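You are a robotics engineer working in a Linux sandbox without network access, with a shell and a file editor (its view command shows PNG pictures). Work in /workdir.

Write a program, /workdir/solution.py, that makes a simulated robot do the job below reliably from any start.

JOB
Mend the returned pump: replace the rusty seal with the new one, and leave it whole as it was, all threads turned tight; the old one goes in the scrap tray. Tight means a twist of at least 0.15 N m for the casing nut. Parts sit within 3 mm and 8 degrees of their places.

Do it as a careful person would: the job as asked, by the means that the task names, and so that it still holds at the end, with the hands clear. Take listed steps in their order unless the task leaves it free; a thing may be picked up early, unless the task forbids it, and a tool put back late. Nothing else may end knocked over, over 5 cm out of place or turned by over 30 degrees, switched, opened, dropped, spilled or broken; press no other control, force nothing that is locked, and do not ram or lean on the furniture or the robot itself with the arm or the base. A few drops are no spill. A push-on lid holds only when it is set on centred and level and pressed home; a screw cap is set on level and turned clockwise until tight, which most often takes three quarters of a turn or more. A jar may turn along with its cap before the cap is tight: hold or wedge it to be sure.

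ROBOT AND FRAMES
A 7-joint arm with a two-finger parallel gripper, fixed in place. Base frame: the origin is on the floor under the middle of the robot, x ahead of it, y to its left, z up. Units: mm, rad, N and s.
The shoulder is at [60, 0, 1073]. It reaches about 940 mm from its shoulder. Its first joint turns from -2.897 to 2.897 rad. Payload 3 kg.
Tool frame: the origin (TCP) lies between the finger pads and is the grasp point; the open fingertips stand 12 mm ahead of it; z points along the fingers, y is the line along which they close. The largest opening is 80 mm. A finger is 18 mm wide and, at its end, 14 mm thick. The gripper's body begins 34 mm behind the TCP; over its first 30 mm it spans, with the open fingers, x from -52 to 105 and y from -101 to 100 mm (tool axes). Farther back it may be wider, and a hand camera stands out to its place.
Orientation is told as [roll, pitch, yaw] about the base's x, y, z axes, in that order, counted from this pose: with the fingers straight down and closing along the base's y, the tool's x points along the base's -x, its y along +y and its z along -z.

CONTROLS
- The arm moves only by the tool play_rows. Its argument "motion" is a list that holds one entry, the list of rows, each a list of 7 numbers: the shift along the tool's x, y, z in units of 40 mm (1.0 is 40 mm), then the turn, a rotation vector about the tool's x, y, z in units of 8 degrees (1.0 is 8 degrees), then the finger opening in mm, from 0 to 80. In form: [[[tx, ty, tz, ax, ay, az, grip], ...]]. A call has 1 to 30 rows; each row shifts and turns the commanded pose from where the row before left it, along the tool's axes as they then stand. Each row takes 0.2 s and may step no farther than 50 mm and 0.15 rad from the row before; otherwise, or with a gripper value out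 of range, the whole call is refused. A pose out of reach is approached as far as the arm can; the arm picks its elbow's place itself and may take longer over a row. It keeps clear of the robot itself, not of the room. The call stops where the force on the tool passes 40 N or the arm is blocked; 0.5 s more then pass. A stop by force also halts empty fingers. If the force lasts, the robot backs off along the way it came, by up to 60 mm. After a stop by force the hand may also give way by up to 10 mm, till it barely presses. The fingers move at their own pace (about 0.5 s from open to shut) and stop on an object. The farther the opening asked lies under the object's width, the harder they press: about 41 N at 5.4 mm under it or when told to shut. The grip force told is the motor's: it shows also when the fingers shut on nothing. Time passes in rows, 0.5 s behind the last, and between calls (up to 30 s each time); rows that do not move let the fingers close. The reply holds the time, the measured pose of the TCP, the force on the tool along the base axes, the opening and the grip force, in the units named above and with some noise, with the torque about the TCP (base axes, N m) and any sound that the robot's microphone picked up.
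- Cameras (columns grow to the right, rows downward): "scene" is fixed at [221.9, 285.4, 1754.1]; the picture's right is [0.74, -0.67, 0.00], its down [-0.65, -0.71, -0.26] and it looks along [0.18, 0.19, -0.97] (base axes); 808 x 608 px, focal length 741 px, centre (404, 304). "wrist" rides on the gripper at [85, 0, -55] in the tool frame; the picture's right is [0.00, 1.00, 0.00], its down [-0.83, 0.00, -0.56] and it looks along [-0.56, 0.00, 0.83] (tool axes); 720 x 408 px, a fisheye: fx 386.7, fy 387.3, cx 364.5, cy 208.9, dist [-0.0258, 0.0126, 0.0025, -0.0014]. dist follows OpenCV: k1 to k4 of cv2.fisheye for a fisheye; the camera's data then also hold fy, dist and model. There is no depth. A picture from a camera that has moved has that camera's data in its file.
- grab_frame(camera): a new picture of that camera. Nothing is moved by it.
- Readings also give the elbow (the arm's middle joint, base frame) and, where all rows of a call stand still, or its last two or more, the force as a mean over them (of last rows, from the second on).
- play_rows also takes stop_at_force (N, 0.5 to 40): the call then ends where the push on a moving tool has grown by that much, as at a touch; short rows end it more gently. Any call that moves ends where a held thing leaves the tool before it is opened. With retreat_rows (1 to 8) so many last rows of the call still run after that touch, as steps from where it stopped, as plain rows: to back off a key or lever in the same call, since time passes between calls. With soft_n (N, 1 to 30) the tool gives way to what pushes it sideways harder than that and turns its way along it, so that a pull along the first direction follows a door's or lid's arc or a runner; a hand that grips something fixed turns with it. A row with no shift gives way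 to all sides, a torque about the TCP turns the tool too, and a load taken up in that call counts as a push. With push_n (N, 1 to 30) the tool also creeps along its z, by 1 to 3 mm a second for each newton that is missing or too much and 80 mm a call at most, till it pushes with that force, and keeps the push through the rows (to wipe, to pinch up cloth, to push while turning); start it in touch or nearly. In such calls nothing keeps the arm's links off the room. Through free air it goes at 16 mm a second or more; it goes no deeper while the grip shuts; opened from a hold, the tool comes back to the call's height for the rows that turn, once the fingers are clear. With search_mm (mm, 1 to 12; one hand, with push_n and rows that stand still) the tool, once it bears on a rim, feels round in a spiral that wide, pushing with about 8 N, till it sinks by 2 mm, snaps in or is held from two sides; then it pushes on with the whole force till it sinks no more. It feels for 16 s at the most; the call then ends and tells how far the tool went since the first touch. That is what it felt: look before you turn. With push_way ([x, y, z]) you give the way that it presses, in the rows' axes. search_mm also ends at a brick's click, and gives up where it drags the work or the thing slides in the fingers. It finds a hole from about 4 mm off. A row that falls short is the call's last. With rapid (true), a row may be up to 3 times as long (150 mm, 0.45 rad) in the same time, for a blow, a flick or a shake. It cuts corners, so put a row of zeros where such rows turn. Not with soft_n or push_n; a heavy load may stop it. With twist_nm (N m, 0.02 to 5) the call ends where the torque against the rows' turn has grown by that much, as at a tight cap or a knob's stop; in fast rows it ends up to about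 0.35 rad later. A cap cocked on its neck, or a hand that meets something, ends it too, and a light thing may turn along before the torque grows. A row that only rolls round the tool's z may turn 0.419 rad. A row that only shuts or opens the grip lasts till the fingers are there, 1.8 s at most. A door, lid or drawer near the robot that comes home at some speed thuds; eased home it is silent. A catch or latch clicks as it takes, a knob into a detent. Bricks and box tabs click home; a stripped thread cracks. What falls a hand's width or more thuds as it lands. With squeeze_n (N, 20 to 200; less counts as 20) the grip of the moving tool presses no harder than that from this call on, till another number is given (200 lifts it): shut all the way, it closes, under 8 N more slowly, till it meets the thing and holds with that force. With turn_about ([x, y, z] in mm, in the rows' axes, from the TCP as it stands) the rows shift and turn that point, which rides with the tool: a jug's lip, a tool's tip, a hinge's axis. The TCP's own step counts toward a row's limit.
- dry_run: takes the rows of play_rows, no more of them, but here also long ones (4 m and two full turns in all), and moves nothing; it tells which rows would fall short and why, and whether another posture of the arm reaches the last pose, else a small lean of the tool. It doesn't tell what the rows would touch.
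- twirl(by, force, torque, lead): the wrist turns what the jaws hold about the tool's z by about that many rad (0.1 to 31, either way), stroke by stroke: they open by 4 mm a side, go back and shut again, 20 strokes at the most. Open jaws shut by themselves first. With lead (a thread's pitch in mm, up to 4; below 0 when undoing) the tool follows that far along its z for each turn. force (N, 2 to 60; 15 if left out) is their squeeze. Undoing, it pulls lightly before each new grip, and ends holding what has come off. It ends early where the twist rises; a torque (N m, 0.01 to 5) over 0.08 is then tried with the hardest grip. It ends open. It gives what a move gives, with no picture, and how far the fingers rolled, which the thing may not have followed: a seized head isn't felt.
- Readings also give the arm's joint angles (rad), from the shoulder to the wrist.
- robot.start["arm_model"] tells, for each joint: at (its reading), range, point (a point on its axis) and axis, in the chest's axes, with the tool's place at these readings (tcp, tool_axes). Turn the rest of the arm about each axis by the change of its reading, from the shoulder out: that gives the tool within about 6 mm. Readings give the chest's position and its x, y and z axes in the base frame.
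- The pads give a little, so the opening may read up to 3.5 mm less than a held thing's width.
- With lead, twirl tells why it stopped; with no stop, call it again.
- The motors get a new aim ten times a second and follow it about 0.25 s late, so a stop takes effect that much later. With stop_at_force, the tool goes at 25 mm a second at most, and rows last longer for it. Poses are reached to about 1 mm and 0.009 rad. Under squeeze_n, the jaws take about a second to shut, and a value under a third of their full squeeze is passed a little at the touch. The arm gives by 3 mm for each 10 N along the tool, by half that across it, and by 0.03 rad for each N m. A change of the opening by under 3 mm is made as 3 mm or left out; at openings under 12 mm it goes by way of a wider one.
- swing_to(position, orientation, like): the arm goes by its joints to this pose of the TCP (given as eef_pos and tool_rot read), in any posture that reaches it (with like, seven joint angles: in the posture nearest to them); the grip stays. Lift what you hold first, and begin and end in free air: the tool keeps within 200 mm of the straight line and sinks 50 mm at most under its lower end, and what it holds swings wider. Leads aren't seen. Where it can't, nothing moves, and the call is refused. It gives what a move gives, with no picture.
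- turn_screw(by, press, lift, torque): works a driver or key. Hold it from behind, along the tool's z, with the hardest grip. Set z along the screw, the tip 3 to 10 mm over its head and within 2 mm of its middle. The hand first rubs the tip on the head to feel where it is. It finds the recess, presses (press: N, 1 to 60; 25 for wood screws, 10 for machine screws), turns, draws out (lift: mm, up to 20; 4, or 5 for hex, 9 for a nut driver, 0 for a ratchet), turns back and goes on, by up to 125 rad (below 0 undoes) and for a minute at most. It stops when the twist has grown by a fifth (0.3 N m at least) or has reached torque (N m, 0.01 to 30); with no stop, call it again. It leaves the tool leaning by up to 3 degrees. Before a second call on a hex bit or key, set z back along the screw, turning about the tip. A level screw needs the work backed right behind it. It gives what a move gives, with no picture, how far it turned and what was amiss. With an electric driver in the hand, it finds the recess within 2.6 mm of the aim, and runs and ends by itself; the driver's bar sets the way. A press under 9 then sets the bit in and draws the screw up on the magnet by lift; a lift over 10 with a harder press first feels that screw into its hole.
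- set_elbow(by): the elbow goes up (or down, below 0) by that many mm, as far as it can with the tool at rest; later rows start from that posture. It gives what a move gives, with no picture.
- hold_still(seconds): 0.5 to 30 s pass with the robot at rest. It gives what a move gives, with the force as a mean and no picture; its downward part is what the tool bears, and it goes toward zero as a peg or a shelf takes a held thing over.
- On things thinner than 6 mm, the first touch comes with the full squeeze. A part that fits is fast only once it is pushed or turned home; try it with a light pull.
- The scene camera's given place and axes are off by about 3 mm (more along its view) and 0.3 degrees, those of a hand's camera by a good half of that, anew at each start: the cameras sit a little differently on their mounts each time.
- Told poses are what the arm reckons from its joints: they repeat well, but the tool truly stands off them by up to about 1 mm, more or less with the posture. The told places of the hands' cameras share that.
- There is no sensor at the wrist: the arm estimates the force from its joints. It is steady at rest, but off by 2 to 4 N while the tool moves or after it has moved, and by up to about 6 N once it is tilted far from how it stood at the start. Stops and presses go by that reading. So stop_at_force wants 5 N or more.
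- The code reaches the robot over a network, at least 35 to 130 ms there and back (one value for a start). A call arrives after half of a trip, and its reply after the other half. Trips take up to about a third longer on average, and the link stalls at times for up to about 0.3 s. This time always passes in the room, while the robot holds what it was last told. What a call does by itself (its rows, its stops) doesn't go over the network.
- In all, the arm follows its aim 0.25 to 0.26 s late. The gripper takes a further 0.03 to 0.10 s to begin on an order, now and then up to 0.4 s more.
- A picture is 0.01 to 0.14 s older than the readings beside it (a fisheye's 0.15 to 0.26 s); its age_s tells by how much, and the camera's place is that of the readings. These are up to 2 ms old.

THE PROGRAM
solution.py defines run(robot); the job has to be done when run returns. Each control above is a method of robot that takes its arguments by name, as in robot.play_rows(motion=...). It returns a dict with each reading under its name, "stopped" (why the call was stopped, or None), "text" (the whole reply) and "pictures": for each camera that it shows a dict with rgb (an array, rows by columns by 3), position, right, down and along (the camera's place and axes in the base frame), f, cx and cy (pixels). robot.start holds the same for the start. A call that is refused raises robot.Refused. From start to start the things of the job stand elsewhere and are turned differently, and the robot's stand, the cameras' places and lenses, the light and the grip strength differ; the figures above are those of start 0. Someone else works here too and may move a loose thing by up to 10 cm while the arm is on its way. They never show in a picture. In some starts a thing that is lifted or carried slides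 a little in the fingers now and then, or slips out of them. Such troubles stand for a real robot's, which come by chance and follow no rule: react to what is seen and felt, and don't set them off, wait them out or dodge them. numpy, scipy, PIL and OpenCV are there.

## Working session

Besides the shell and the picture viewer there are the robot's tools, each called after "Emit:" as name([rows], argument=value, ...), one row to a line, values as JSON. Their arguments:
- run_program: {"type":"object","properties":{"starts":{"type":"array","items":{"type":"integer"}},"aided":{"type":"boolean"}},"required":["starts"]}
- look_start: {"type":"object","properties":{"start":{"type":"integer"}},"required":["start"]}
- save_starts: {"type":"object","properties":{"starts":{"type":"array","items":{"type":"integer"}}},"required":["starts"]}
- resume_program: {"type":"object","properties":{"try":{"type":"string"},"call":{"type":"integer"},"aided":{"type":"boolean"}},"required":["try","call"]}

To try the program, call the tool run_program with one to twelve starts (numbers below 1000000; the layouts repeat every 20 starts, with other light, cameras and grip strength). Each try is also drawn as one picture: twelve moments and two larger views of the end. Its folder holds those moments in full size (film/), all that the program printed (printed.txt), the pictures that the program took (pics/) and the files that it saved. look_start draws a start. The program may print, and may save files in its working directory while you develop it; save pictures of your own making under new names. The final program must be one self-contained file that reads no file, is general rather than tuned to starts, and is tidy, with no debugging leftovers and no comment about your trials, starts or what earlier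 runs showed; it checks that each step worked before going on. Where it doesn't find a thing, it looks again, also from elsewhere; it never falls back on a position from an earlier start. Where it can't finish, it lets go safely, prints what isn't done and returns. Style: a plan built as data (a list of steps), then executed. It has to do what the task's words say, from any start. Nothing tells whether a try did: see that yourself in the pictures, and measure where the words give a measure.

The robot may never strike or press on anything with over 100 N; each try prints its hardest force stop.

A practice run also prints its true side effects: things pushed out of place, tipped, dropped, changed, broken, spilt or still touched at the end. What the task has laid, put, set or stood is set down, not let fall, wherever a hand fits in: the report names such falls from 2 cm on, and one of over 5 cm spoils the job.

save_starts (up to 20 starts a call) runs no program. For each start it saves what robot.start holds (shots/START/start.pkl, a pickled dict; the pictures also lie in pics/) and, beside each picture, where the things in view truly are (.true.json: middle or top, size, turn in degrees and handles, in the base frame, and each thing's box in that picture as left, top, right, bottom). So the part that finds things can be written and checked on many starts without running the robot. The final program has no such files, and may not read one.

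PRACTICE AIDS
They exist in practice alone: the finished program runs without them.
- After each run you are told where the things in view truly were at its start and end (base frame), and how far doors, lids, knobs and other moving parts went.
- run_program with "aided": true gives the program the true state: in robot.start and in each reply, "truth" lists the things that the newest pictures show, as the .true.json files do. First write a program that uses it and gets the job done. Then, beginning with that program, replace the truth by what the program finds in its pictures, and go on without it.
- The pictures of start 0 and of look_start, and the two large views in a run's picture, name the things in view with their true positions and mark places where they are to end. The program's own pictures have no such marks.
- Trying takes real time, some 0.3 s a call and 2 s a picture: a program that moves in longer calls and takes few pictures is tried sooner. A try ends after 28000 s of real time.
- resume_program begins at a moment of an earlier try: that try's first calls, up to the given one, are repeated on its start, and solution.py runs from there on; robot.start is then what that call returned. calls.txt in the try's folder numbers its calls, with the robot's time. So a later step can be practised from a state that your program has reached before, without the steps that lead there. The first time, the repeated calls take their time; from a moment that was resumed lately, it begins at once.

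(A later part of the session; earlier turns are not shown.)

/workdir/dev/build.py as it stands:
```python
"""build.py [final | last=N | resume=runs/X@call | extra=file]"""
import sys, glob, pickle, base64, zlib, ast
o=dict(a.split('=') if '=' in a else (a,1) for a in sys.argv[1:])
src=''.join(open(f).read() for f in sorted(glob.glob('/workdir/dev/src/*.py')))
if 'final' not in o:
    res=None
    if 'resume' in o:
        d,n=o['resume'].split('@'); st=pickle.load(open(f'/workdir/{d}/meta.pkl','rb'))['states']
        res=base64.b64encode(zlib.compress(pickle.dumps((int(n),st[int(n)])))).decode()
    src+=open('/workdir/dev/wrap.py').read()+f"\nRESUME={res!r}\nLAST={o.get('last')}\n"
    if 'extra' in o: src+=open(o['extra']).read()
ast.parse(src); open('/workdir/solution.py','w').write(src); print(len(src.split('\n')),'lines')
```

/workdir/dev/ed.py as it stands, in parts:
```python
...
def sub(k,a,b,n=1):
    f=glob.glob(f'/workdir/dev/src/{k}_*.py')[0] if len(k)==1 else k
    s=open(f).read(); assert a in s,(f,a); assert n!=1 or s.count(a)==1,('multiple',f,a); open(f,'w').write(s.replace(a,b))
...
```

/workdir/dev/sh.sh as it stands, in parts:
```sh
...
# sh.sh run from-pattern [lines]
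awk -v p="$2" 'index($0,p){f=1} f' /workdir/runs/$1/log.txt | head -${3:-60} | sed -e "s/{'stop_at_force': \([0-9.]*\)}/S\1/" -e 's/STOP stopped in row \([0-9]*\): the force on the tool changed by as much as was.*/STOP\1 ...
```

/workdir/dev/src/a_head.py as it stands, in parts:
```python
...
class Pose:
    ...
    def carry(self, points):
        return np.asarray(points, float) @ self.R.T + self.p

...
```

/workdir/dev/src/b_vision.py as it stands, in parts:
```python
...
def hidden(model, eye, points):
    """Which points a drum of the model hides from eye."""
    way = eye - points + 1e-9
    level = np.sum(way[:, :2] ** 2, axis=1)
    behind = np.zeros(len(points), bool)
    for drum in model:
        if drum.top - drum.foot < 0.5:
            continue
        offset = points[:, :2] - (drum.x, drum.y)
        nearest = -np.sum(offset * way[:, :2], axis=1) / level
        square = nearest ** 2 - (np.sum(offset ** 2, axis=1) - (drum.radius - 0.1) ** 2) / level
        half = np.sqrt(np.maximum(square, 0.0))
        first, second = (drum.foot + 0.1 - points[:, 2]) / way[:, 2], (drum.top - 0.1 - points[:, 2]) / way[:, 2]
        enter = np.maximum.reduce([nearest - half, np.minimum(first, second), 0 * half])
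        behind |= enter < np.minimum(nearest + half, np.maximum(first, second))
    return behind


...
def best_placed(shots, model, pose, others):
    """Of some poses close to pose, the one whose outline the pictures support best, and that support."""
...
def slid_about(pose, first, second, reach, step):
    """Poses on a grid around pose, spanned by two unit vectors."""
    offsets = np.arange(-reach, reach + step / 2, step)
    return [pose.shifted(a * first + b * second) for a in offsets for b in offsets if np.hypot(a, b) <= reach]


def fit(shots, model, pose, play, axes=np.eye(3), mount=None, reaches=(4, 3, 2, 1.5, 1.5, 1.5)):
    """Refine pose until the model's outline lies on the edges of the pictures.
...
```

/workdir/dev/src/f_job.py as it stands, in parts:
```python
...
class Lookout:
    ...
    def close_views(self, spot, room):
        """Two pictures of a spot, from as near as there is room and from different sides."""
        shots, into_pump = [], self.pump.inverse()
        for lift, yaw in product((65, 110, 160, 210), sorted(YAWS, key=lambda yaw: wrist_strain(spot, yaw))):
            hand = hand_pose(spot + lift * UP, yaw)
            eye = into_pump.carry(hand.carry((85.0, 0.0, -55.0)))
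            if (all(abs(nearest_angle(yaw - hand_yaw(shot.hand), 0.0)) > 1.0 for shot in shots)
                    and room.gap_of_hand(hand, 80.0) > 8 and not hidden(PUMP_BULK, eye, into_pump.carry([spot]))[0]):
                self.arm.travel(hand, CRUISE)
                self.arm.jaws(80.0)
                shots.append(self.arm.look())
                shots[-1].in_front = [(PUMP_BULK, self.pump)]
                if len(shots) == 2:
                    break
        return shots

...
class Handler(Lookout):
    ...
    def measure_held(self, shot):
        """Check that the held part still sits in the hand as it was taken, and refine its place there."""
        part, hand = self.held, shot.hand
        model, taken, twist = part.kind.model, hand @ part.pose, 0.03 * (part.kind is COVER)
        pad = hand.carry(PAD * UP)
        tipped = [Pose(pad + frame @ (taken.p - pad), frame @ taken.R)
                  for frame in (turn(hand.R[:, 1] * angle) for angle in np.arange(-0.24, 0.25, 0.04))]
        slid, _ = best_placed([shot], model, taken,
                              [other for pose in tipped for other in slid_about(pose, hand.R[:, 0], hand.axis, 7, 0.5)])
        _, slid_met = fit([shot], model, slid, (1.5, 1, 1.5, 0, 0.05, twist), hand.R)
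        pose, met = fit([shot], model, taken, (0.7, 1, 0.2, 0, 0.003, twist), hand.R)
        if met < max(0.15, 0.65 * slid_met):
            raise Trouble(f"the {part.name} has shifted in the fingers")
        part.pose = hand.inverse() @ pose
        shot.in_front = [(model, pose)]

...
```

Emit:
run_program(starts=[17,15,0,6,2,8], aided=true)

```text
start 17: the program crashed; ended at 41 s after 31 calls; force stops 0; side effects: none; picture: runs/025_start17/film.png
truly, at the start (base frame, mm): new seal middle [312.0, 441.0, 747.0], turned -79.0 degrees; casing cover middle [461.0, 404.0, 862.0], turned -45.0 degrees; casing nut middle [486.0, 430.0, 883.0], turned -45.0 degrees; casing nut middle [406.0, 408.0, 883.0], turned -45.0 degrees; casing nut middle [465.0, 350.0, 883.0], turned -45.0 degrees; scrap top [672.0, 332.0, 744.0], turned -45.0 degrees; returned pump middle [453.0, 396.0, 818.0], turned -45.0 degrees; seal change leaflet middle [509.0, 669.0, 873.0], turned -40.0 degrees
truly, at the end (base frame, mm): new seal middle [312.0, 441.0, 747.0], turned -79.0 degrees; casing cover middle [461.0, 404.0, 862.0], turned -45.0 degrees; casing nut middle [486.0, 430.0, 883.0], turned -45.0 degrees; casing nut middle [406.0, 408.0, 883.0], turned -45.0 degrees; casing nut middle [465.0, 350.0, 883.0], turned -45.0 degrees; scrap top [672.0, 332.0, 744.0], turned -45.0 degrees; returned pump middle [453.0, 396.0, 818.0], turned -45.0 degrees; seal change leaflet middle [509.0, 669.0, 873.0], turned -40.0 degrees; scrap tray middle [672.0, 332.0, 754.0], turned -45.0 degrees
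Traceback (most recent call last):
  File "solution.py", line 1498, in run
    return _run(robot)
  File "solution.py", line 1423, in run
    if not carry_out(job, step):
           ~~~~~~~~~^^^^^^^^^^^
  File "solution.py", line 1482, in carry_out
    try: return _carry(job, step)
                ~~~~~~^^^^^^^^^^^
  File "solution.py", line 1413, in carry_out
    getattr(job, action)(*(job.parts[name] for name in names))
    ~~~~~~~~~~~~~~~~~~~~^^^^^^^^^^^^^^^^^^^^^^^^^^^^^^^^^^^^^^
  File "solution.py", line 908, in survey
    self.find(self.parts["new seal"], far)
    ~~~~~~~~~^^^^^^^^^^^^^^^^^^^^^^^^^^^^^
  File "solution.py", line 943, in find
    spots = shot.blobs(colour, self.level + 0.6 * kind.height, *kind.area)
  File "solution.py", line 208, in blobs
    if least < stat[cv2.CC_STAT_AREA] * size ** 2 < most and self.shows(point):
                                                             ~~~~~~~~~~^^^^^^^
  File "solution.py", line 175, in shows
    shown &= ~hidden(model, pose.inverse().carry(self.origin), pose.inverse().carry(points))
              ~~~~~~^^^^^^^^^^^^^^^^^^^^^^^^^^^^^^^^^^^^^^^^^^^^^^^^^^^^^^^^^^^^^^^^^^^^^^^^
  File "solution.py", line 274, in hidden
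    level = np.sum(way[:, :2] ** 2, axis=1)
                   ~~~^^^^^^^
IndexError: too many indices for array: array is 1-dimensional, but 2 were indexed

start 15: the program crashed; ended at 36 s after 27 calls; force stops 0; side effects: none; picture: runs/025_start15/film.png
truly, at the start (base frame, mm): new seal middle [597.0, 331.0, 747.0], turned -11.0 degrees; casing cover middle [531.0, 404.0, 862.0], turned -45.0 degrees; casing nut middle [557.0, 430.0, 883.0], turned -45.0 degrees; casing nut middle [477.0, 409.0, 883.0], turned -45.0 degrees; casing nut middle [536.0, 350.0, 883.0], turned -45.0 degrees; scrap top [742.0, 333.0, 744.0], turned -45.0 degrees; returned pump middle [523.0, 396.0, 818.0], turned -45.0 degrees
truly, at the end (base frame, mm): new seal middle [597.0, 331.0, 747.0], turned -11.0 degrees; casing cover middle [531.0, 404.0, 862.0], turned -45.0 degrees; casing nut middle [557.0, 430.0, 883.0], turned -45.0 degrees; casing nut middle [477.0, 409.0, 883.0], turned -45.0 degrees; casing nut middle [536.0, 350.0, 883.0], turned -45.0 degrees; scrap top [742.0, 333.0, 744.0], turned -45.0 degrees; returned pump middle [523.0, 396.0, 818.0], turned -45.0 degrees; scrap tray middle [742.0, 333.0, 754.0], turned -45.0 degrees; seal change leaflet middle [801.0, 646.0, 873.0], turned -48.0 degrees
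Traceback (most recent call last):
  File "solution.py", line 1498, in run
    return _run(robot)
  File "solution.py", line 1423, in run
    if not carry_out(job, step):
           ~~~~~~~~~^^^^^^^^^^^
  File "solution.py", line 1482, in carry_out
    try: return _carry(job, step)
                ~~~~~~^^^^^^^^^^^
  File "solution.py", line 1413, in carry_out
    getattr(job, action)(*(job.parts[name] for name in names))
    ~~~~~~~~~~~~~~~~~~~~^^^^^^^^^^^^^^^^^^^^^^^^^^^^^^^^^^^^^^
  File "solution.py", line 908, in survey
    self.find(self.parts["new seal"], far)
    ~~~~~~~~~^^^^^^^^^^^^^^^^^^^^^^^^^^^^^
  File "solution.py", line 943, in find
    spots = shot.blobs(colour, self.level + 0.6 * kind.height, *kind.area)
  File "solution.py", line 208, in blobs
    if least < stat[cv2.CC_STAT_AREA] * size ** 2 < most and self.shows(point):
                                                             ~~~~~~~~~~^^^^^^^
  File "solution.py", line 175, in shows
    shown &= ~hidden(model, pose.inverse().carry(self.origin), pose.inverse().carry(points))
              ~~~~~~^^^^^^^^^^^^^^^^^^^^^^^^^^^^^^^^^^^^^^^^^^^^^^^^^^^^^^^^^^^^^^^^^^^^^^^^
  File "solution.py", line 274, in hidden
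    level = np.sum(way[:, :2] ** 2, axis=1)
                   ~~~^^^^^^^
IndexError: too many indices for array: array is 1-dimensional, but 2 were indexed

start 0: the program crashed; ended at 34 s after 27 calls; force stops 0; side effects: none; picture: runs/025_start0/film.png
truly, at the start (base frame, mm): new seal middle [388.0, 747.0, 747.0], turned 158.0 degrees; casing cover middle [390.0, 475.0, 862.0], turned -45.0 degrees; casing nut middle [416.0, 501.0, 883.0], turned -45.0 degrees; casing nut middle [335.0, 479.0, 883.0], turned -45.0 degrees; casing nut middle [394.0, 420.0, 883.0], turned -45.0 degrees; scrap top [601.0, 403.0, 744.0], turned -45.0 degrees
truly, at the end (base frame, mm): new seal middle [388.0, 747.0, 747.0], turned 158.0 degrees; casing cover middle [390.0, 475.0, 862.0], turned -45.0 degrees; casing nut middle [416.0, 501.0, 883.0], turned -45.0 degrees; casing nut middle [335.0, 479.0, 883.0], turned -45.0 degrees; casing nut middle [394.0, 420.0, 883.0], turned -45.0 degrees; scrap top [601.0, 403.0, 744.0], turned -45.0 degrees; returned pump middle [382.0, 467.0, 818.0], turned -45.0 degrees; scrap tray middle [601.0, 403.0, 754.0], turned -45.0 degrees; seal change leaflet middle [680.0, 691.0, 873.0], turned -46.0 degrees
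Traceback (most recent call last):
  File "solution.py", line 1498, in run
    return _run(robot)
  File "solution.py", line 1423, in run
    if not carry_out(job, step):
           ~~~~~~~~~^^^^^^^^^^^
  File "solution.py", line 1482, in carry_out
    try: return _carry(job, step)
                ~~~~~~^^^^^^^^^^^
  File "solution.py", line 1413, in carry_out
    getattr(job, action)(*(job.parts[name] for name in names))
    ~~~~~~~~~~~~~~~~~~~~^^^^^^^^^^^^^^^^^^^^^^^^^^^^^^^^^^^^^^
  File "solution.py", line 908, in survey
    self.find(self.parts["new seal"], far)
    ~~~~~~~~~^^^^^^^^^^^^^^^^^^^^^^^^^^^^^
  File "solution.py", line 943, in find
    spots = shot.blobs(colour, self.level + 0.6 * kind.height, *kind.area)
  File "solution.py", line 208, in blobs
    if least < stat[cv2.CC_STAT_AREA] * size ** 2 < most and self.shows(point):
                                                             ~~~~~~~~~~^^^^^^^
  File "solution.py", line 175, in shows
    shown &= ~hidden(model, pose.inverse().carry(self.origin), pose.inverse().carry(points))
              ~~~~~~^^^^^^^^^^^^^^^^^^^^^^^^^^^^^^^^^^^^^^^^^^^^^^^^^^^^^^^^^^^^^^^^^^^^^^^^
  File "solution.py", line 274, in hidden
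    level = np.sum(way[:, :2] ** 2, axis=1)
                   ~~~^^^^^^^
IndexError: too many indices for array: array is 1-dimensional, but 2 were indexed

start 6: the program crashed; ended at 35 s after 27 calls; force stops 0; side effects: none; picture: runs/025_start6/film.png
truly, at the start (base frame, mm): new seal middle [748.0, -130.0, 747.0], turned 151.0 degrees; casing cover middle [561.0, -40.0, 862.0], turned -90.0 degrees; casing nut middle [598.0, -40.0, 883.0], turned -90.0 degrees; casing nut middle [526.0, 2.0, 883.0], turned -90.0 degrees; casing nut middle [526.0, -82.0, 883.0], turned -90.0 degrees; scrap top [660.0, -240.0, 744.0], turned -90.0 degrees; returned pump middle [550.0, -40.0, 818.0], turned -90.0 degrees; scrap tray middle [660.0, -240.0, 754.0], turned -90.0 degrees
truly, at the end (base frame, mm): new seal middle [748.0, -130.0, 747.0], turned 151.0 degrees; casing cover middle [561.0, -40.0, 862.0], turned -90.0 degrees; casing nut middle [598.0, -40.0, 883.0], turned -90.0 degrees; casing nut middle [526.0, 2.0, 883.0], turned -90.0 degrees; casing nut middle [526.0, -82.0, 883.0], turned -90.0 degrees; scrap top [660.0, -240.0, 744.0], turned -90.0 degrees; returned pump middle [550.0, -40.0, 818.0], turned -90.0 degrees; scrap tray middle [660.0, -240.0, 754.0], turned -90.0 degrees; seal change leaflet middle [938.0, -72.0, 873.0], turned -91.0 degrees
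Traceback (most recent call last):
  File "solution.py", line 1498, in run
    return _run(robot)
  File "solution.py", line 1423, in run
    if not carry_out(job, step):
           ~~~~~~~~~^^^^^^^^^^^
  File "solution.py", line 1482, in carry_out
    try: return _carry(job, step)
                ~~~~~~^^^^^^^^^^^
  File "solution.py", line 1413, in carry_out
    getattr(job, action)(*(job.parts[name] for name in names))
    ~~~~~~~~~~~~~~~~~~~~^^^^^^^^^^^^^^^^^^^^^^^^^^^^^^^^^^^^^^
  File "solution.py", line 908, in survey
    self.find(self.parts["new seal"], far)
    ~~~~~~~~~^^^^^^^^^^^^^^^^^^^^^^^^^^^^^
  File "solution.py", line 943, in find
    spots = shot.blobs(colour, self.level + 0.6 * kind.height, *kind.area)
  File "solution.py", line 208, in blobs
    if least < stat[cv2.CC_STAT_AREA] * size ** 2 < most and self.shows(point):
                                                             ~~~~~~~~~~^^^^^^^
  File "solution.py", line 175, in shows
    shown &= ~hidden(model, pose.inverse().carry(self.origin), pose.inverse().carry(points))
              ~~~~~~^^^^^^^^^^^^^^^^^^^^^^^^^^^^^^^^^^^^^^^^^^^^^^^^^^^^^^^^^^^^^^^^^^^^^^^^
  File "solution.py", line 274, in hidden
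    level = np.sum(way[:, :2] ** 2, axis=1)
                   ~~~^^^^^^^
IndexError: too many indices for array: array is 1-dimensional, but 2 were indexed

start 2: the program crashed; ended at 34 s after 27 calls; force stops 0; side effects: none; picture: runs/025_start2/film.png
truly, at the start (base frame, mm): new seal middle [411.0, 421.0, 747.0], turned 11.0 degrees; casing cover middle [531.0, 404.0, 862.0], turned -45.0 degrees; casing nut middle [557.0, 430.0, 883.0], turned -45.0 degrees; casing nut middle [477.0, 409.0, 883.0], turned -45.0 degrees; casing nut middle [536.0, 350.0, 883.0], turned -45.0 degrees; scrap top [608.0, 299.0, 744.0], turned -127.0 degrees; returned pump middle [523.0, 396.0, 818.0], turned -45.0 degrees
truly, at the end (base frame, mm): new seal middle [411.0, 421.0, 747.0], turned 11.0 degrees; casing cover middle [531.0, 404.0, 862.0], turned -45.0 degrees; casing nut middle [557.0, 430.0, 883.0], turned -45.0 degrees; casing nut middle [477.0, 409.0, 883.0], turned -45.0 degrees; casing nut middle [536.0, 350.0, 883.0], turned -45.0 degrees; scrap top [608.0, 299.0, 744.0], turned -127.0 degrees; returned pump middle [523.0, 396.0, 818.0], turned -45.0 degrees; scrap tray middle [608.0, 299.0, 754.0], turned -127.0 degrees; seal change leaflet middle [701.0, 693.0, 873.0], turned -29.0 degrees
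Traceback (most recent call last):
  File "solution.py", line 1498, in run
    return _run(robot)
  File "solution.py", line 1423, in run
    if not carry_out(job, step):
           ~~~~~~~~~^^^^^^^^^^^
  File "solution.py", line 1482, in carry_out
    try: return _carry(job, step)
                ~~~~~~^^^^^^^^^^^
  File "solution.py", line 1413, in carry_out
    getattr(job, action)(*(job.parts[name] for name in names))
    ~~~~~~~~~~~~~~~~~~~~^^^^^^^^^^^^^^^^^^^^^^^^^^^^^^^^^^^^^^
  File "solution.py", line 908, in survey
    self.find(self.parts["new seal"], far)
    ~~~~~~~~~^^^^^^^^^^^^^^^^^^^^^^^^^^^^^
  File "solution.py", line 943, in find
    spots = shot.blobs(colour, self.level + 0.6 * kind.height, *kind.area)
  File "solution.py", line 208, in blobs
    if least < stat[cv2.CC_STAT_AREA] * size ** 2 < most and self.shows(point):
                                                             ~~~~~~~~~~^^^^^^^
  File "solution.py", line 175, in shows
    shown &= ~hidden(model, pose.inverse().carry(self.origin), pose.inverse().carry(points))
              ~~~~~~^^^^^^^^^^^^^^^^^^^^^^^^^^^^^^^^^^^^^^^^^^^^^^^^^^^^^^^^^^^^^^^^^^^^^^^^
  File "solution.py", line 274, in hidden
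    level = np.sum(way[:, :2] ** 2, axis=1)
                   ~~~^^^^^^^
IndexError: too many indices for array: array is 1-dimensional, but 2 were indexed

start 8: the program crashed; ended at 34 s after 27 calls; force stops 0; side effects: none; picture: runs/025_start8/film.png
truly, at the start (base frame, mm): new seal middle [569.0, 249.0, 747.0], turned -62.0 degrees; casing cover middle [496.0, 369.0, 862.0], turned -45.0 degrees; casing nut middle [522.0, 395.0, 883.0], turned -45.0 degrees; casing nut middle [441.0, 373.0, 883.0], turned -45.0 degrees; casing nut middle [500.0, 314.0, 883.0], turned -45.0 degrees; scrap top [572.0, 503.0, 744.0], turned -18.0 degrees; returned pump middle [488.0, 361.0, 818.0], turned -45.0 degrees
truly, at the end (base frame, mm): new seal middle [569.0, 249.0, 747.0], turned -62.0 degrees; casing cover middle [496.0, 369.0, 862.0], turned -45.0 degrees; casing nut middle [522.0, 395.0, 883.0], turned -45.0 degrees; casing nut middle [441.0, 373.0, 883.0], turned -45.0 degrees; casing nut middle [500.0, 314.0, 883.0], turned -45.0 degrees; scrap top [572.0, 503.0, 744.0], turned -18.0 degrees; returned pump middle [488.0, 361.0, 818.0], turned -45.0 degrees; scrap tray middle [572.0, 503.0, 754.0], turned -18.0 degrees; seal change leaflet middle [701.0, 674.0, 873.0], turned -49.0 degrees
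Traceback (most recent call last):
  File "solution.py", line 1498, in run
    return _run(robot)
  File "solution.py", line 1423, in run
    if not carry_out(job, step):
           ~~~~~~~~~^^^^^^^^^^^
  File "solution.py", line 1482, in carry_out
    try: return _carry(job, step)
                ~~~~~~^^^^^^^^^^^
  File "solution.py", line 1413, in carry_out
    getattr(job, action)(*(job.parts[name] for name in names))
    ~~~~~~~~~~~~~~~~~~~~^^^^^^^^^^^^^^^^^^^^^^^^^^^^^^^^^^^^^^
  File "solution.py", line 908, in survey
    self.find(self.parts["new seal"], far)
    ~~~~~~~~~^^^^^^^^^^^^^^^^^^^^^^^^^^^^^
  File "solution.py", line 943, in find
    spots = shot.blobs(colour, self.level + 0.6 * kind.height, *kind.area)
  File "solution.py", line 208, in blobs
    if least < stat[cv2.CC_STAT_AREA] * size ** 2 < most and self.shows(point):
                                                             ~~~~~~~~~~^^^^^^^
  File "solution.py", line 175, in shows
    shown &= ~hidden(model, pose.inverse().carry(self.origin), pose.inverse().carry(points))
              ~~~~~~^^^^^^^^^^^^^^^^^^^^^^^^^^^^^^^^^^^^^^^^^^^^^^^^^^^^^^^^^^^^^^^^^^^^^^^^
  File "solution.py", line 274, in hidden
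    level = np.sum(way[:, :2] ** 2, axis=1)
                   ~~~^^^^^^^
IndexError: too many indices for array: array is 1-dimensional, but 2 were indexed
```

```bash
cd /workdir/dev && cat ed.py && python3 - <<'E'
from ed import *
sub('b','''    way = eye - points + 1e-9
    level = np.sum''','''    shape, points = np.shape(points)[:-1], np.reshape(points, (-1, 3))
    way = eye - points + 1e-9
    level = np.sum''')
sub('b','''np.maximum(first, second))
    return behind''','''np.maximum(first, second))
    return behind.reshape(shape)''')
sub('f','into_pump.carry([spot]))[0])','into_pump.carry(spot)))')
E
cd .. && python3 dev/build.py
```

```text
import glob
def sub(k,a,b,n=1):
    f=glob.glob(f'/workdir/dev/src/{k}_*.py')[0] if len(k)==1 else k
    s=open(f).read(); assert a in s,(f,a); assert n!=1 or s.count(a)==1,('multiple',f,a); open(f,'w').write(s.replace(a,b))
def between(k,a,b,new):
    """replace from the start of a up to (not including) b"""
    f=glob.glob(f'/workdir/dev/src/{k}_*.py')[0] if len(k)==1 else k
    s=open(f).read(); i=s.index(a); j=len(s) if b is None else s.index(b,i+1); open(f,'w').write(s[:i]+new+s[j:])
1512 lines
```

Emit:
run_program(starts=[17,15], aided=true)

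```text
start 17: the program ran to its end; ended at 969 s after 537 calls; force stops 0; side effects: none; picture: runs/026_start17/film.png
truly, at the start (base frame, mm): new seal middle [312.0, 441.0, 747.0], turned -79.0 degrees; casing cover middle [461.0, 404.0, 862.0], turned -45.0 degrees; casing nut middle [486.0, 430.0, 883.0], turned -45.0 degrees; casing nut middle [406.0, 408.0, 883.0], turned -45.0 degrees; casing nut middle [465.0, 350.0, 883.0], turned -45.0 degrees; scrap top [672.0, 332.0, 744.0], turned -45.0 degrees; returned pump middle [453.0, 396.0, 818.0], turned -45.0 degrees; seal change leaflet middle [509.0, 669.0, 873.0], turned -40.0 degrees
truly, at the end (base frame, mm): casing cover middle [461.0, 404.0, 862.0], turned -46.0 degrees; casing nut middle [487.0, 430.0, 883.0], turned 145.0 degrees; casing nut middle [406.0, 409.0, 883.0], turned 176.0 degrees; casing nut middle [464.0, 350.0, 883.0], turned 154.0 degrees; rusty seal middle [673.0, 331.0, 751.0], turned -121.0 degrees; scrap top [672.0, 332.0, 744.0], turned -45.0 degrees; returned pump middle [452.0, 397.0, 818.0], turned -46.0 degrees; seal change leaflet middle [509.0, 669.0, 873.0], turned -40.0 degrees; scrap tray middle [672.0, 332.0, 754.0], turned -45.0 degrees
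fit_on_shaft clip: the clip has shifted in the fingers
The pump has its new seal and is closed tight.

start 15: the program ran to its end; ended at 1014 s after 520 calls; force stops 0; side effects: none; picture: runs/026_start15/film.png
truly, at the start (base frame, mm): new seal middle [597.0, 331.0, 747.0], turned -11.0 degrees; casing cover middle [531.0, 404.0, 862.0], turned -45.0 degrees; casing nut middle [557.0, 430.0, 883.0], turned -45.0 degrees; casing nut middle [477.0, 409.0, 883.0], turned -45.0 degrees; casing nut middle [536.0, 350.0, 883.0], turned -45.0 degrees; scrap top [742.0, 333.0, 744.0], turned -45.0 degrees; returned pump middle [523.0, 396.0, 818.0], turned -45.0 degrees
truly, at the end (base frame, mm): casing cover middle [532.0, 404.0, 862.0], turned -46.0 degrees; casing nut middle [558.0, 430.0, 883.0], turned 155.0 degrees; casing nut middle [477.0, 410.0, 883.0], turned 176.0 degrees; casing nut middle [535.0, 350.0, 883.0], turned 169.0 degrees; rusty seal middle [735.0, 323.0, 751.0], turned -108.0 degrees; scrap top [742.0, 333.0, 744.0], turned -45.0 degrees; returned pump middle [523.0, 396.0, 818.0], turned -46.0 degrees; scrap tray middle [742.0, 333.0, 754.0], turned -45.0 degrees; seal change leaflet middle [801.0, 646.0, 873.0], turned -48.0 degrees
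The pump has its new seal and is closed tight.
```

```bash
cd /workdir && grep -v '^  #' runs/026_start17/log.txt | sed -e 's/ returned pump:[^ ]*//' | cut -c1-170 | head -190
```

```text
STEP ('survey',) call 0 real 0
  FIT survey pics[19, 22, 25, 28, 31, 7, 10, 13, 16] p[452.3,396.0,740.18] d[-0.57,-2.45,0.18] yaw45.01 tilt0.0 met0.62 [2.2821,-1.4697,-0.161,0.001,0.0003,0.0019]
  FIT lying_pose pics[36, 41] p[311.72,440.69,740.26] d[-0.36,0.14,0.08] yaw-0.02 tilt0.4 met0.74 
  FIT lying_pose pics[36, 41] p[307.17,433.76,751.67] d[-0.42,1.28,-1.01] yaw142.93 tilt90.4 met0.24 
  FIT lying_pose pics[36, 41] p[315.9,430.19,753.51] d[1.01,0.41,0.83] yaw-159.74 tilt87.6 met0.27 
  FIT lying_pose pics[36, 41] p[301.14,434.92,753.48] d[-0.88,-0.12,0.81] yaw117.13 tilt86.9 met0.26 
  FIT lying_pose pics[36, 41] p[311.72,440.45,754.35] d[-0.37,-0.09,0.17] yaw179.94 tilt177.8 met0.46 
 <identify=1.00 new seal bench [311.72,440.69,740.26] tilt0.4 | new seal:[312,441,747]/y-79/t0
STEP ('take_off', 'nut 1') call 41 real 30
  FIT measure_pump pics[45] p[452.61,395.86,740.18] d[0.31,-0.13,0.0] yaw45.05 tilt0.0 met0.64 
  FIT height_on_pump pics[45] p[486.49,429.85,876.23] d[-0.03,0.02,-0.15] yaw45.05 tilt0.0 met0.79 
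 <height_on_pump=0.05 nut 1 pump  | casing nut:[486,430,883]/y-45/t0 casing nut:[406,408,883]/y-45/t0 casing nut:[465,350,883]/y-45/t0
 <take nut 1 hand [0.09,-0.23,13.62] tilt0.0 | casing nut:[487,430,892]/y174/t0 casing nut:[406,408,883]/y-45/t0 casing nut:[465,350,883]/y-45/t0
 <release nut 1 bench [500.54,251.62,740.18] tilt0.2 | casing nut:[501,251,747]/y84/t0 casing nut:[406,408,883]/y-45/t0 casing nut:[465,350,883]/y-45/t0
STEP ('take_off', 'nut 2') call 76 real 142
  FIT measure_pump pics[80] p[452.48,396.0,740.18] d[-0.13,0.13,0.0] yaw45.08 tilt0.0 met0.59 
  FIT height_on_pump pics[80] p[406.14,408.28,876.01] d[0.05,-0.07,-0.37] yaw45.08 tilt0.0 met0.70 
 <height_on_pump=-0.17 nut 2 pump  | casing nut:[501,251,747]/y84/t0 casing nut:[406,408,883]/y-45/t0 casing nut:[465,350,883]/y-45/t0
 <take nut 2 hand [0.88,0.32,13.13] tilt0.1 | casing nut:[501,251,747]/y84/t0 casing nut:[406,409,892]/y165/t0 casing nut:[464,350,883]/y-45/t0
 <release nut 2 bench [560.28,288.1,740.08] tilt0.2 | casing nut:[501,251,747]/y84/t0 casing nut:[560,288,747]/y120/t0 casing nut:[464,350,883]/y-45/t0
STEP ('take_off', 'nut 3') call 106 real 240
  FIT measure_pump pics[111] p[451.65,396.15,740.18] d[-0.83,0.15,0.0] yaw45.27 tilt0.0 met0.56 
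  FIT height_on_pump pics[111] p[464.34,349.85,876.11] d[0.04,0.0,0.04] yaw45.27 tilt0.0 met0.62 
 <height_on_pump=-0.06 nut 3 pump  | casing nut:[501,251,747]/y84/t0 casing nut:[560,288,747]/y120/t0 casing nut:[464,350,883]/y-45/t0
 <take nut 3 hand [0.05,0.03,13.72] tilt0.3 | casing nut:[501,251,747]/y84/t0 casing nut:[560,288,747]/y120/t0 casing nut:[465,350,892]/y168/t0
 <release nut 3 bench [343.87,504.06,740.08] tilt0.3 | casing nut:[501,251,747]/y84/t0 casing nut:[560,288,747]/y120/t0 casing nut:[344,504,747]/y-87/t0
STEP ('take_off', 'cover') call 138 real 345
  FIT measure_pump pics[142] p[451.76,395.99,740.18] d[0.11,-0.16,0.0] yaw44.83 tilt0.0 met0.49 
 <take cover hand [-0.18,0.74,60.82] tilt0.3 | casing cover:[460,404,862]/y-45/t0
 <release cover bench [213.09,576.27,740.18] tilt0.2 | casing cover:[222,584,772]/y-45/t0
STEP ('take_off', 'clip') call 156 real 363
  FIT measure_pump pics[160] p[451.98,395.91,740.18] d[0.22,-0.09,0.0] yaw44.86 tilt0.0 met0.62 
 <take clip hand [-0.43,-0.21,13.12] tilt0.2 | impeller clip:[452,396,862]/y-45/t0
 <release clip bench [560.0,216.14,740.17] tilt0.3 | impeller clip:[560,216,746]/y-46/t0
STEP ('take_off', 'impeller') call 174 real 380
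  FIT measure_pump pics[178] p[451.6,395.59,740.18] d[-0.38,-0.32,0.0] yaw44.89 tilt0.0 met0.56 
 <take impeller hand [-0.47,0.01,13.63] tilt0.3 | vaned impeller:[452,396,851]/y-45/t0
 <release impeller bench [644.67,179.86,739.68] tilt0.3 | vaned impeller:[645,180,745]/y-45/t0
STEP ('scrap', 'rusty seal') call 192 real 395
  FIT measure_pump pics[196] p[451.52,395.98,740.18] d[-0.08,0.39,0.0] yaw44.77 tilt0.0 met0.60 
 <take rusty seal hand [0.11,0.21,19.32] tilt0.1 | rusty seal:[452,396,838]/y-45/t0
 <release rusty seal bench [672.22,331.89,744.08] tilt0.2 | rusty seal:[673,331,751]/y-121/t0
STEP ('fit_on_shaft', 'new seal') call 218 real 417
  FIT examine pics[223] p[311.6,440.9,740.34] d[0.08,-0.29,0.08] yaw-0.02 tilt0.4 met0.82 
 <examine=1.00 new seal bench [311.6,440.9,740.34] tilt0.4 | new seal:[312,441,747]/y-79/t0
 <take new seal hand [0.43,-0.47,13.96] tilt0.2 | new seal:[312,441,747]/y-79/t0
  FIT measure_held pics[234] p[450.54,395.57,907.45] d[-0.45,-0.37,0.21] yaw120.30 tilt0.1 met0.61 
  FIT measure_held pics[234] p[450.51,395.69,907.35] d[-0.61,0.23,0.11] yaw120.30 tilt0.1 met0.62 
 <measure_held new seal hand [0.05,0.07,13.85] tilt0.2 | new seal:[451,395,914]/y41/t1
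  FIT measure_pump pics[234] p[451.77,396.13,740.18] d[0.25,0.15,0.0] yaw44.90 tilt0.0 met0.62 
 <line_up new seal hand [0.05,0.07,13.85] tilt0.2 | new seal:[451,395,914]/y41/t1
 <release new seal pump [451.95,396.53,834.05] tilt0.2 | new seal:[452,396,841]/y41/t0
 <press_home=-0.28 new seal pump [451.95,396.53,834.05] tilt0.2 | new seal:[452,396,838]/y41/t0
STEP ('fit_on_shaft', 'impeller') call 256 real 454
  FIT examine pics[261] p[644.69,179.75,740.39] d[0.22,0.09,0.21] yaw44.77 tilt0.0 met0.63 
 <examine=1.00 impeller bench [644.69,179.75,740.39] tilt0.0 | vaned impeller:[645,180,745]/y-45/t0
 <take impeller hand [-0.73,-0.21,13.71] tilt0.1 | vaned impeller:[645,180,746]/y-45/t0
  FIT measure_held pics[272] p[451.95,396.48,907.38] d[-0.14,0.22,-0.11] yaw44.77 tilt0.8 met0.35 
  FIT measure_held pics[272] p[452.03,396.2,907.44] d[-0.06,-0.05,-0.04] yaw44.77 tilt0.1 met0.35 
 <measure_held impeller hand [-0.7,-0.14,13.76] tilt0.1 | vaned impeller:[452,396,913]/y-45/t0
  FIT measure_pump pics[272] p[451.96,396.19,740.18] d[0.2,0.06,0.0] yaw44.92 tilt0.0 met0.57 
 <line_up impeller hand [-0.7,-0.14,13.76] tilt0.1 | vaned impeller:[452,396,913]/y-45/t0
 <release impeller pump [452.24,396.2,845.34] tilt0.1 | vaned impeller:[452,396,851]/y-45/t1
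 <press_home=0.02 impeller pump [452.24,396.2,845.34] tilt0.1 | vaned impeller:[452,396,850]/y-45/t0
STEP ('fit_on_shaft', 'clip') call 290 real 484
  FIT examine pics[295] p[559.93,216.12,740.22] d[0.13,0.17,0.04] yaw44.58 tilt0.0 met0.94 
 <examine=1.00 clip bench [559.93,216.12,740.22] tilt0.0 | impeller clip:[560,216,746]/y-46/t0
 <take clip hand [-0.21,0.71,13.49] tilt0.1 | impeller clip:[561,216,746]/y-46/t0
  FIT measure_held pics[306] p[452.55,397.03,907.65] d[0.71,0.1,0.1] yaw44.57 tilt4.0 met0.81 
  FIT measure_held pics[306] p[452.64,396.51,907.64] d[0.56,0.48,0.13] yaw44.63 tilt0.2 met0.52 
 <measure_held clip hand [-0.21,0.71,13.49] tilt0.1 | impeller clip:[453,396,914]/y-46/t0
 <line_up clip hand [-0.21,0.71,13.49] tilt0.1 | impeller clip:[453,396,914]/y-46/t0
PRINT fit_on_shaft clip: the clip has shifted in the fingers
 <release clip bench [308.49,444.1,739.61] tilt0.2 | impeller clip:[309,443,746]/y-166/t0
  FIT examine pics[317] p[308.17,443.43,740.2] d[-0.12,-0.47,0.02] yaw-75.69 tilt0.0 met0.65 
 <examine=1.00 clip bench [308.17,443.43,740.2] tilt0.0 | impeller clip:[309,443,746]/y-166/t0
 <take clip hand [0.1,-0.47,13.5] tilt0.2 | impeller clip:[309,444,746]/y-166/t0
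  FIT measure_held pics[328] p[451.59,395.88,907.83] d[-0.64,-0.13,-0.17] yaw44.56 tilt2.2 met0.82 
  FIT measure_held pics[328] p[451.61,395.91,907.61] d[-0.67,0.11,0.11] yaw44.58 tilt0.3 met0.75 
 <measure_held clip hand [-0.19,0.15,13.39] tilt0.2 | impeller clip:[452,396,914]/y-45/t0
  FIT measure_pump pics[328] p[451.93,396.06,740.18] d[-0.03,-0.13,0.0] yaw44.93 tilt0.0 met0.53 
 <line_up clip hand [-0.19,0.15,13.39] tilt0.2 | impeller clip:[452,396,914]/y-45/t0
 <release clip pump [451.76,396.35,856.3] tilt0.1 | impeller clip:[452,396,862]/y-45/t0
 <press_home=0.62 clip pump [451.76,396.35,856.3] tilt0.1 | impeller clip:[452,396,862]/y-45/t0
STEP ('fit_cover', 'cover') call 364 real 561
  FIT measure_pump pics[367] p[451.8,396.09,740.18] d[-0.13,0.03,0.0] yaw45.03 tilt0.0 met0.65 
  FIT examine pics[372] p[213.56,576.24,740.06] d[-0.03,0.17,-0.12] yaw44.80 tilt0.0 met0.45 
 <examine=1.00 cover bench [213.56,576.24,740.06] tilt0.0 | casing cover:[222,584,772]/y-45/t0
 <take cover hand [0.02,0.34,61.44] tilt0.1 | casing cover:[222,584,772]/y-45/t0
  FIT measure_held pics[383] p[451.93,396.42,878.19] d[0.47,-0.02,-0.07] yaw44.93 tilt0.1 met0.56 
  FIT measure_held pics[383] p[451.91,396.4,878.09] d[0.44,-0.04,0.33] yaw44.93 tilt0.0 met0.55 
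 <measure_held cover hand [-0.27,-0.0,61.11] tilt0.1 | casing cover:[460,404,910]/y-45/t0
 <line_up cover hand [-0.27,-0.0,61.11] tilt0.1 | casing cover:[460,404,910]/y-45/t0
 <release cover pump [452.29,396.49,829.99] tilt0.1 | casing cover:[461,404,862]/y-45/t0
  FIT measure_pump pics[398] p[451.87,396.05,740.18] d[0.07,-0.04,0.0] yaw44.84 tilt0.0 met0.46 
  FIT height_on_pump pics[398] p[452.09,396.24,829.56] d[0.22,0.18,-0.22] yaw44.84 tilt0.0 met0.48 
 <height_on_pump=-0.62 cover pump [452.29,396.49,829.99] tilt0.1 | casing cover:[461,404,862]/y-45/t0
STEP ('screw_on', 'nut 1') call 398 real 597
  FIT examine pics[403] p[500.47,251.52,740.09] d[0.13,0.1,-0.08] yaw-45.15 tilt0.0 met0.74 
 <examine=1.00 nut 1 bench [500.47,251.52,740.09] tilt0.0 | casing nut:[501,251,747]/y84/t0 casing nut:[560,288,747]/y120/t0 casing nut:[344,504,747]/y-87/t0
 <take nut 1 hand [-0.68,-0.1,13.5] tilt0.3 | casing nut:[501,251,747]/y84/t0 casing nut:[560,288,747]/y120/t0 casing nut:[344,504,747]/y-87/t0
  FIT measure_held pics[414] p[485.09,428.47,915.57] d[0.28,0.12,0.25] yaw72.32 tilt2.4 met0.58 
  FIT measure_held pics[414] p[486.33,429.54,916.42] d[-0.11,-0.3,0.13] yaw72.32 tilt0.3 met0.59 
 <measure_held nut 1 hand [-0.96,0.05,13.38] tilt0.4 | casing nut:[487,430,923]/y-159/t0 casing nut:[560,288,747]/y120/t0 casing nut:[344,504,747]/y-87/t0
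  FIT measure_pump pics[414] p[452.18,396.27,740.18] d[0.31,0.22,0.0] yaw44.77 tilt0.0 met0.52 
  FIT line_up pics[414] p[486.16,430.28,740.18] d[0.15,0.2,0.0] yaw44.77 tilt0.0 met0.42 
 <line_up nut 1 hand [-0.96,0.05,13.38] tilt0.4 | casing nut:[487,430,923]/y-159/t0 casing nut:[560,288,747]/y120/t0 casing nut:[344,504,747]/y-87/t0
 <release nut 1 pump [486.02,429.86,882.02] tilt0.2 | casing nut:[486,430,889]/y-154/t0 casing nut:[560,288,747]/y120/t0 casing nut:[344,504,747]/y-87/t0
  FIT measure_pump pics[439] p[452.51,396.64,740.18] d[0.32,0.37,0.0] yaw44.59 tilt0.0 met0.51 
  FIT height_on_pump pics[439] p[486.6,430.32,876.58] d[-0.09,-0.02,-0.4] yaw44.59 tilt0.0 met0.73 
 <height_on_pump=0.40 nut 1 pump [486.02,429.86,882.02] tilt0.2 | casing nut:[487,430,883]/y145/t0 casing nut:[560,288,747]/y120/t0 casing nut:[344,504,747]/y-87/t0
STEP ('screw_on', 'nut 2') call 439 real 723
  FIT examine pics[443] p[559.54,288.2,740.2] d[0.16,0.3,0.02] yaw-0.24 tilt0.0 met0.77 
 <examine=1.00 nut 2 bench [559.54,288.2,740.2] tilt0.0 | casing nut:[487,430,883]/y145/t0 casing nut:[560,288,747]/y120/t0 casing nut:[344,504,747]/y-87/t0
 <take nut 2 hand [-0.41,-0.41,14.4] tilt0.1 | casing nut:[487,430,883]/y145/t0 casing nut:[560,288,747]/y120/t0 casing nut:[344,504,747]/y-87/t0
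  FIT measure_held pics[456] p[406.09,408.91,916.18] d[0.05,-0.17,-0.01] yaw57.76 tilt0.5 met0.55 
  FIT measure_held pics[456] p[406.24,409.04,916.28] d[-0.17,-0.38,0.08] yaw57.75 tilt0.1 met0.58 
 <measure_held nut 2 hand [-0.8,-0.25,14.32] tilt0.1 | casing nut:[487,430,883]/y145/t0 casing nut:[407,410,923]/y178/t0 casing nut:[344,504,747]/y-87/t0
  FIT measure_pump pics[456] p[452.86,396.64,740.18] d[0.35,0.0,0.0] yaw44.57 tilt0.0 met0.46 
  FIT line_up pics[456] p[406.48,409.64,740.18] d[0.14,0.23,0.0] yaw44.57 tilt0.0 met0.49 
 <line_up nut 2 hand [-0.8,-0.25,14.32] tilt0.1 | casing nut:[487,430,883]/y145/t0 casing nut:[407,410,923]/y178/t0 casing nut:[344,504,747]/y-87/t0
 <release nut 2 pump [405.52,409.37,881.87] tilt0.2 | casing nut:[487,430,883]/y145/t0 casing nut:[406,409,889]/y177/t0 casing nut:[344,504,747]/y-87/t0
  FIT measure_pump pics[495] p[452.33,396.78,740.18] d[-0.52,0.14,0.0] yaw44.13 tilt0.0 met0.54 
  FIT height_on_pump pics[495] p[406.0,409.96,876.28] d[-0.17,0.05,-0.09] yaw44.13 tilt0.0 met0.69 
 <height_on_pump=0.11 nut 2 pump [405.52,409.37,881.87] tilt0.2 | casing nut:[487,430,883]/y145/t0 casing nut:[406,410,883]/y176/t0 casing nut:[344,504,747]/y-87/t0
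STEP ('screw_on', 'nut 3') call 495 real 874
  FIT examine pics[500] p[343.93,504.3,740.25] d[-0.44,0.44,0.07] yaw150.35 tilt0.0 met0.78 
 <examine=1.00 nut 3 bench [343.93,504.3,740.25] tilt0.0 | casing nut:[487,430,883]/y145/t0 casing nut:[344,504,747]/y-87/t0
 <take nut 3 hand [0.23,-0.24,13.95] tilt0.4 | casing nut:[487,430,883]/y145/t0 casing nut:[344,504,747]/y-87/t0
  FIT measure_held pics[512] p[462.56,349.24,916.47] d[-0.12,-0.43,-0.08] yaw44.35 tilt1.1 met0.58 
  FIT measure_held pics[512] p[463.45,350.02,917.11] d[0.04,-0.34,0.06] yaw44.36 tilt0.1 met0.59 
 <measure_held nut 3 hand [0.03,0.03,13.89] tilt0.4 | casing nut:[487,430,883]/y145/t0 casing nut:[406,410,883]/y176/t0 casing nut:[464,350,924]/y167/t0
  FIT measure_pump pics[512] p[452.46,396.87,740.18] d[0.12,0.09,0.0] yaw44.09 tilt0.0 met0.56 
  FIT line_up pics[512] p[464.25,350.63,740.18] d[0.11,0.06,0.0] yaw44.09 tilt0.0 met0.46 
 <line_up nut 3 hand [0.03,0.03,13.89] tilt0.4 | casing nut:[487,430,883]/y145/t0 casing nut:[406,410,883]/y176/t0 casing nut:[464,350,924]/y167/t0
 <release nut 3 pump [464.13,350.34,882.51] tilt0.1 | casing nut:[487,430,883]/y145/t0 casing nut:[406,410,883]/y176/t0 casing nut:[464,350,889]/y168/t0
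  FIT measure_pump pics[536] p[452.44,396.58,740.18] d[-0.01,-0.29,0.0] yaw44.44 tilt0.0 met0.57 
  FIT height_on_pump pics[536] p[464.23,350.04,876.18] d[-0.17,-0.05,-0.2] yaw44.44 tilt0.0 met0.76 
 <height_on_pump=0.00 nut 3 pump [464.13,350.34,882.51] tilt0.1 | casing nut:[487,430,883]/y145/t0 casing nut:[406,409,883]/y176/t0 casing nut:[464,350,883]/y154/t0
STEP ('withdraw',) call 536 real 1002
PRINT The pump has its new seal and is closed tight.
END 537 real 1003 new seal:[453,397,838]/y41/t0 casing cover:[461,404,862]/y-46/t0 casing nut:[487,430,883]/y145/t0 casing nut:[406,409,883]/y176/t0 casing nut:[464,350,8
```

View /workdir/runs/026_start17/film.png

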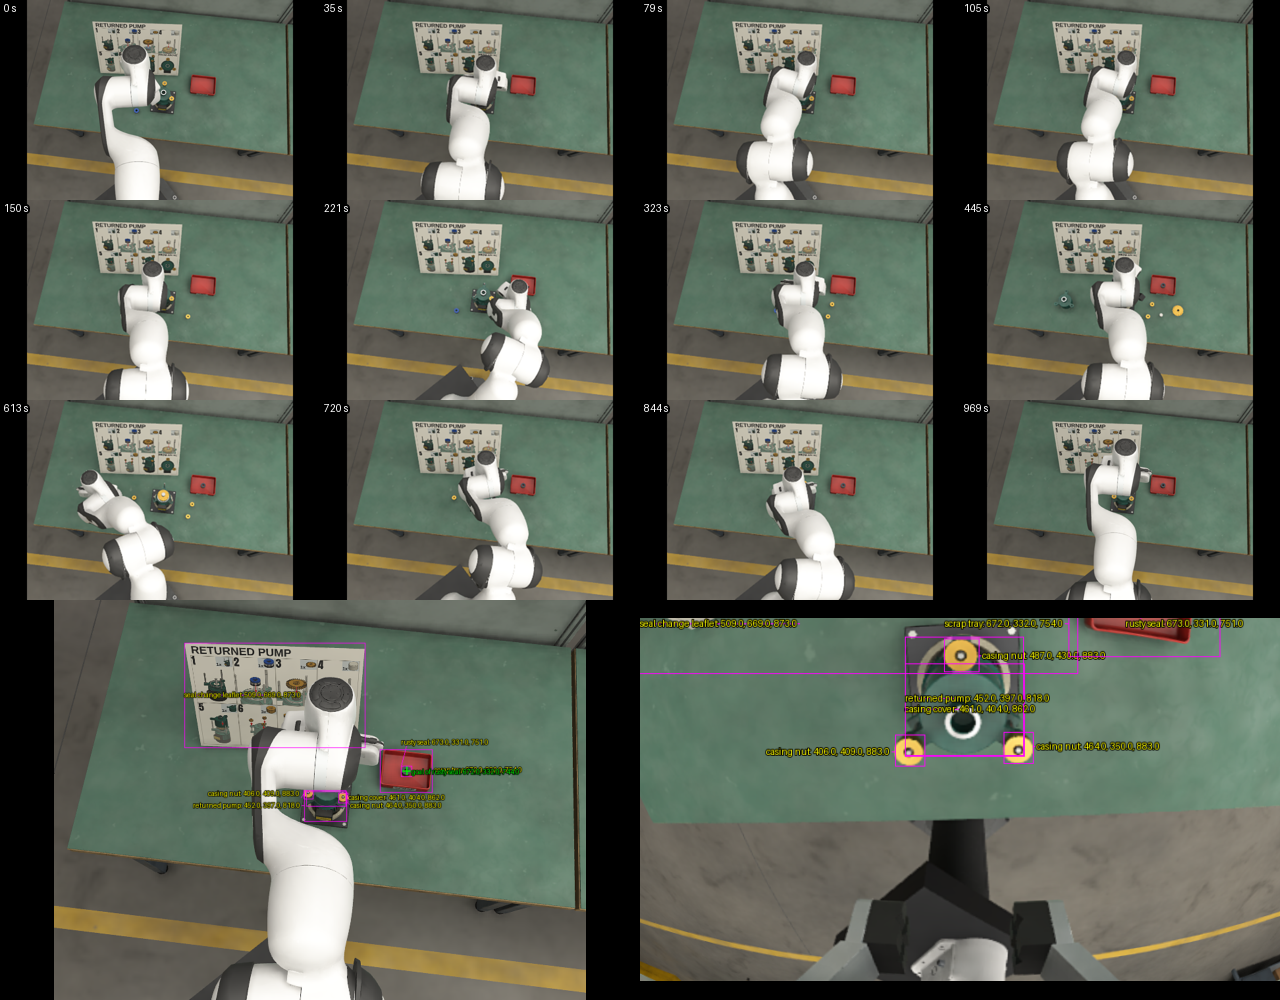

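```bash
cd /workdir/dev && python3 - <<'E'
from ed import *
sub('f','''        pose, met = fit([shot], model, taken, (0.7, 1, 0.2, 0, 0.003, twist), hand.R)
''','''        pose, _ = best_placed([shot], model, taken, slid_about(taken, hand.R[:, 0], hand.R[:, 1], 1.5, 0.25))
        pose, met = fit([shot], model, pose, (0.5, 0.5, 0.3, 0, 0.003, twist), hand.R, reaches=(2, 1.5, 1.5, 1.5))
''')
E
cd .. && python3 dev/build.py
```

```text
1513 lines
```

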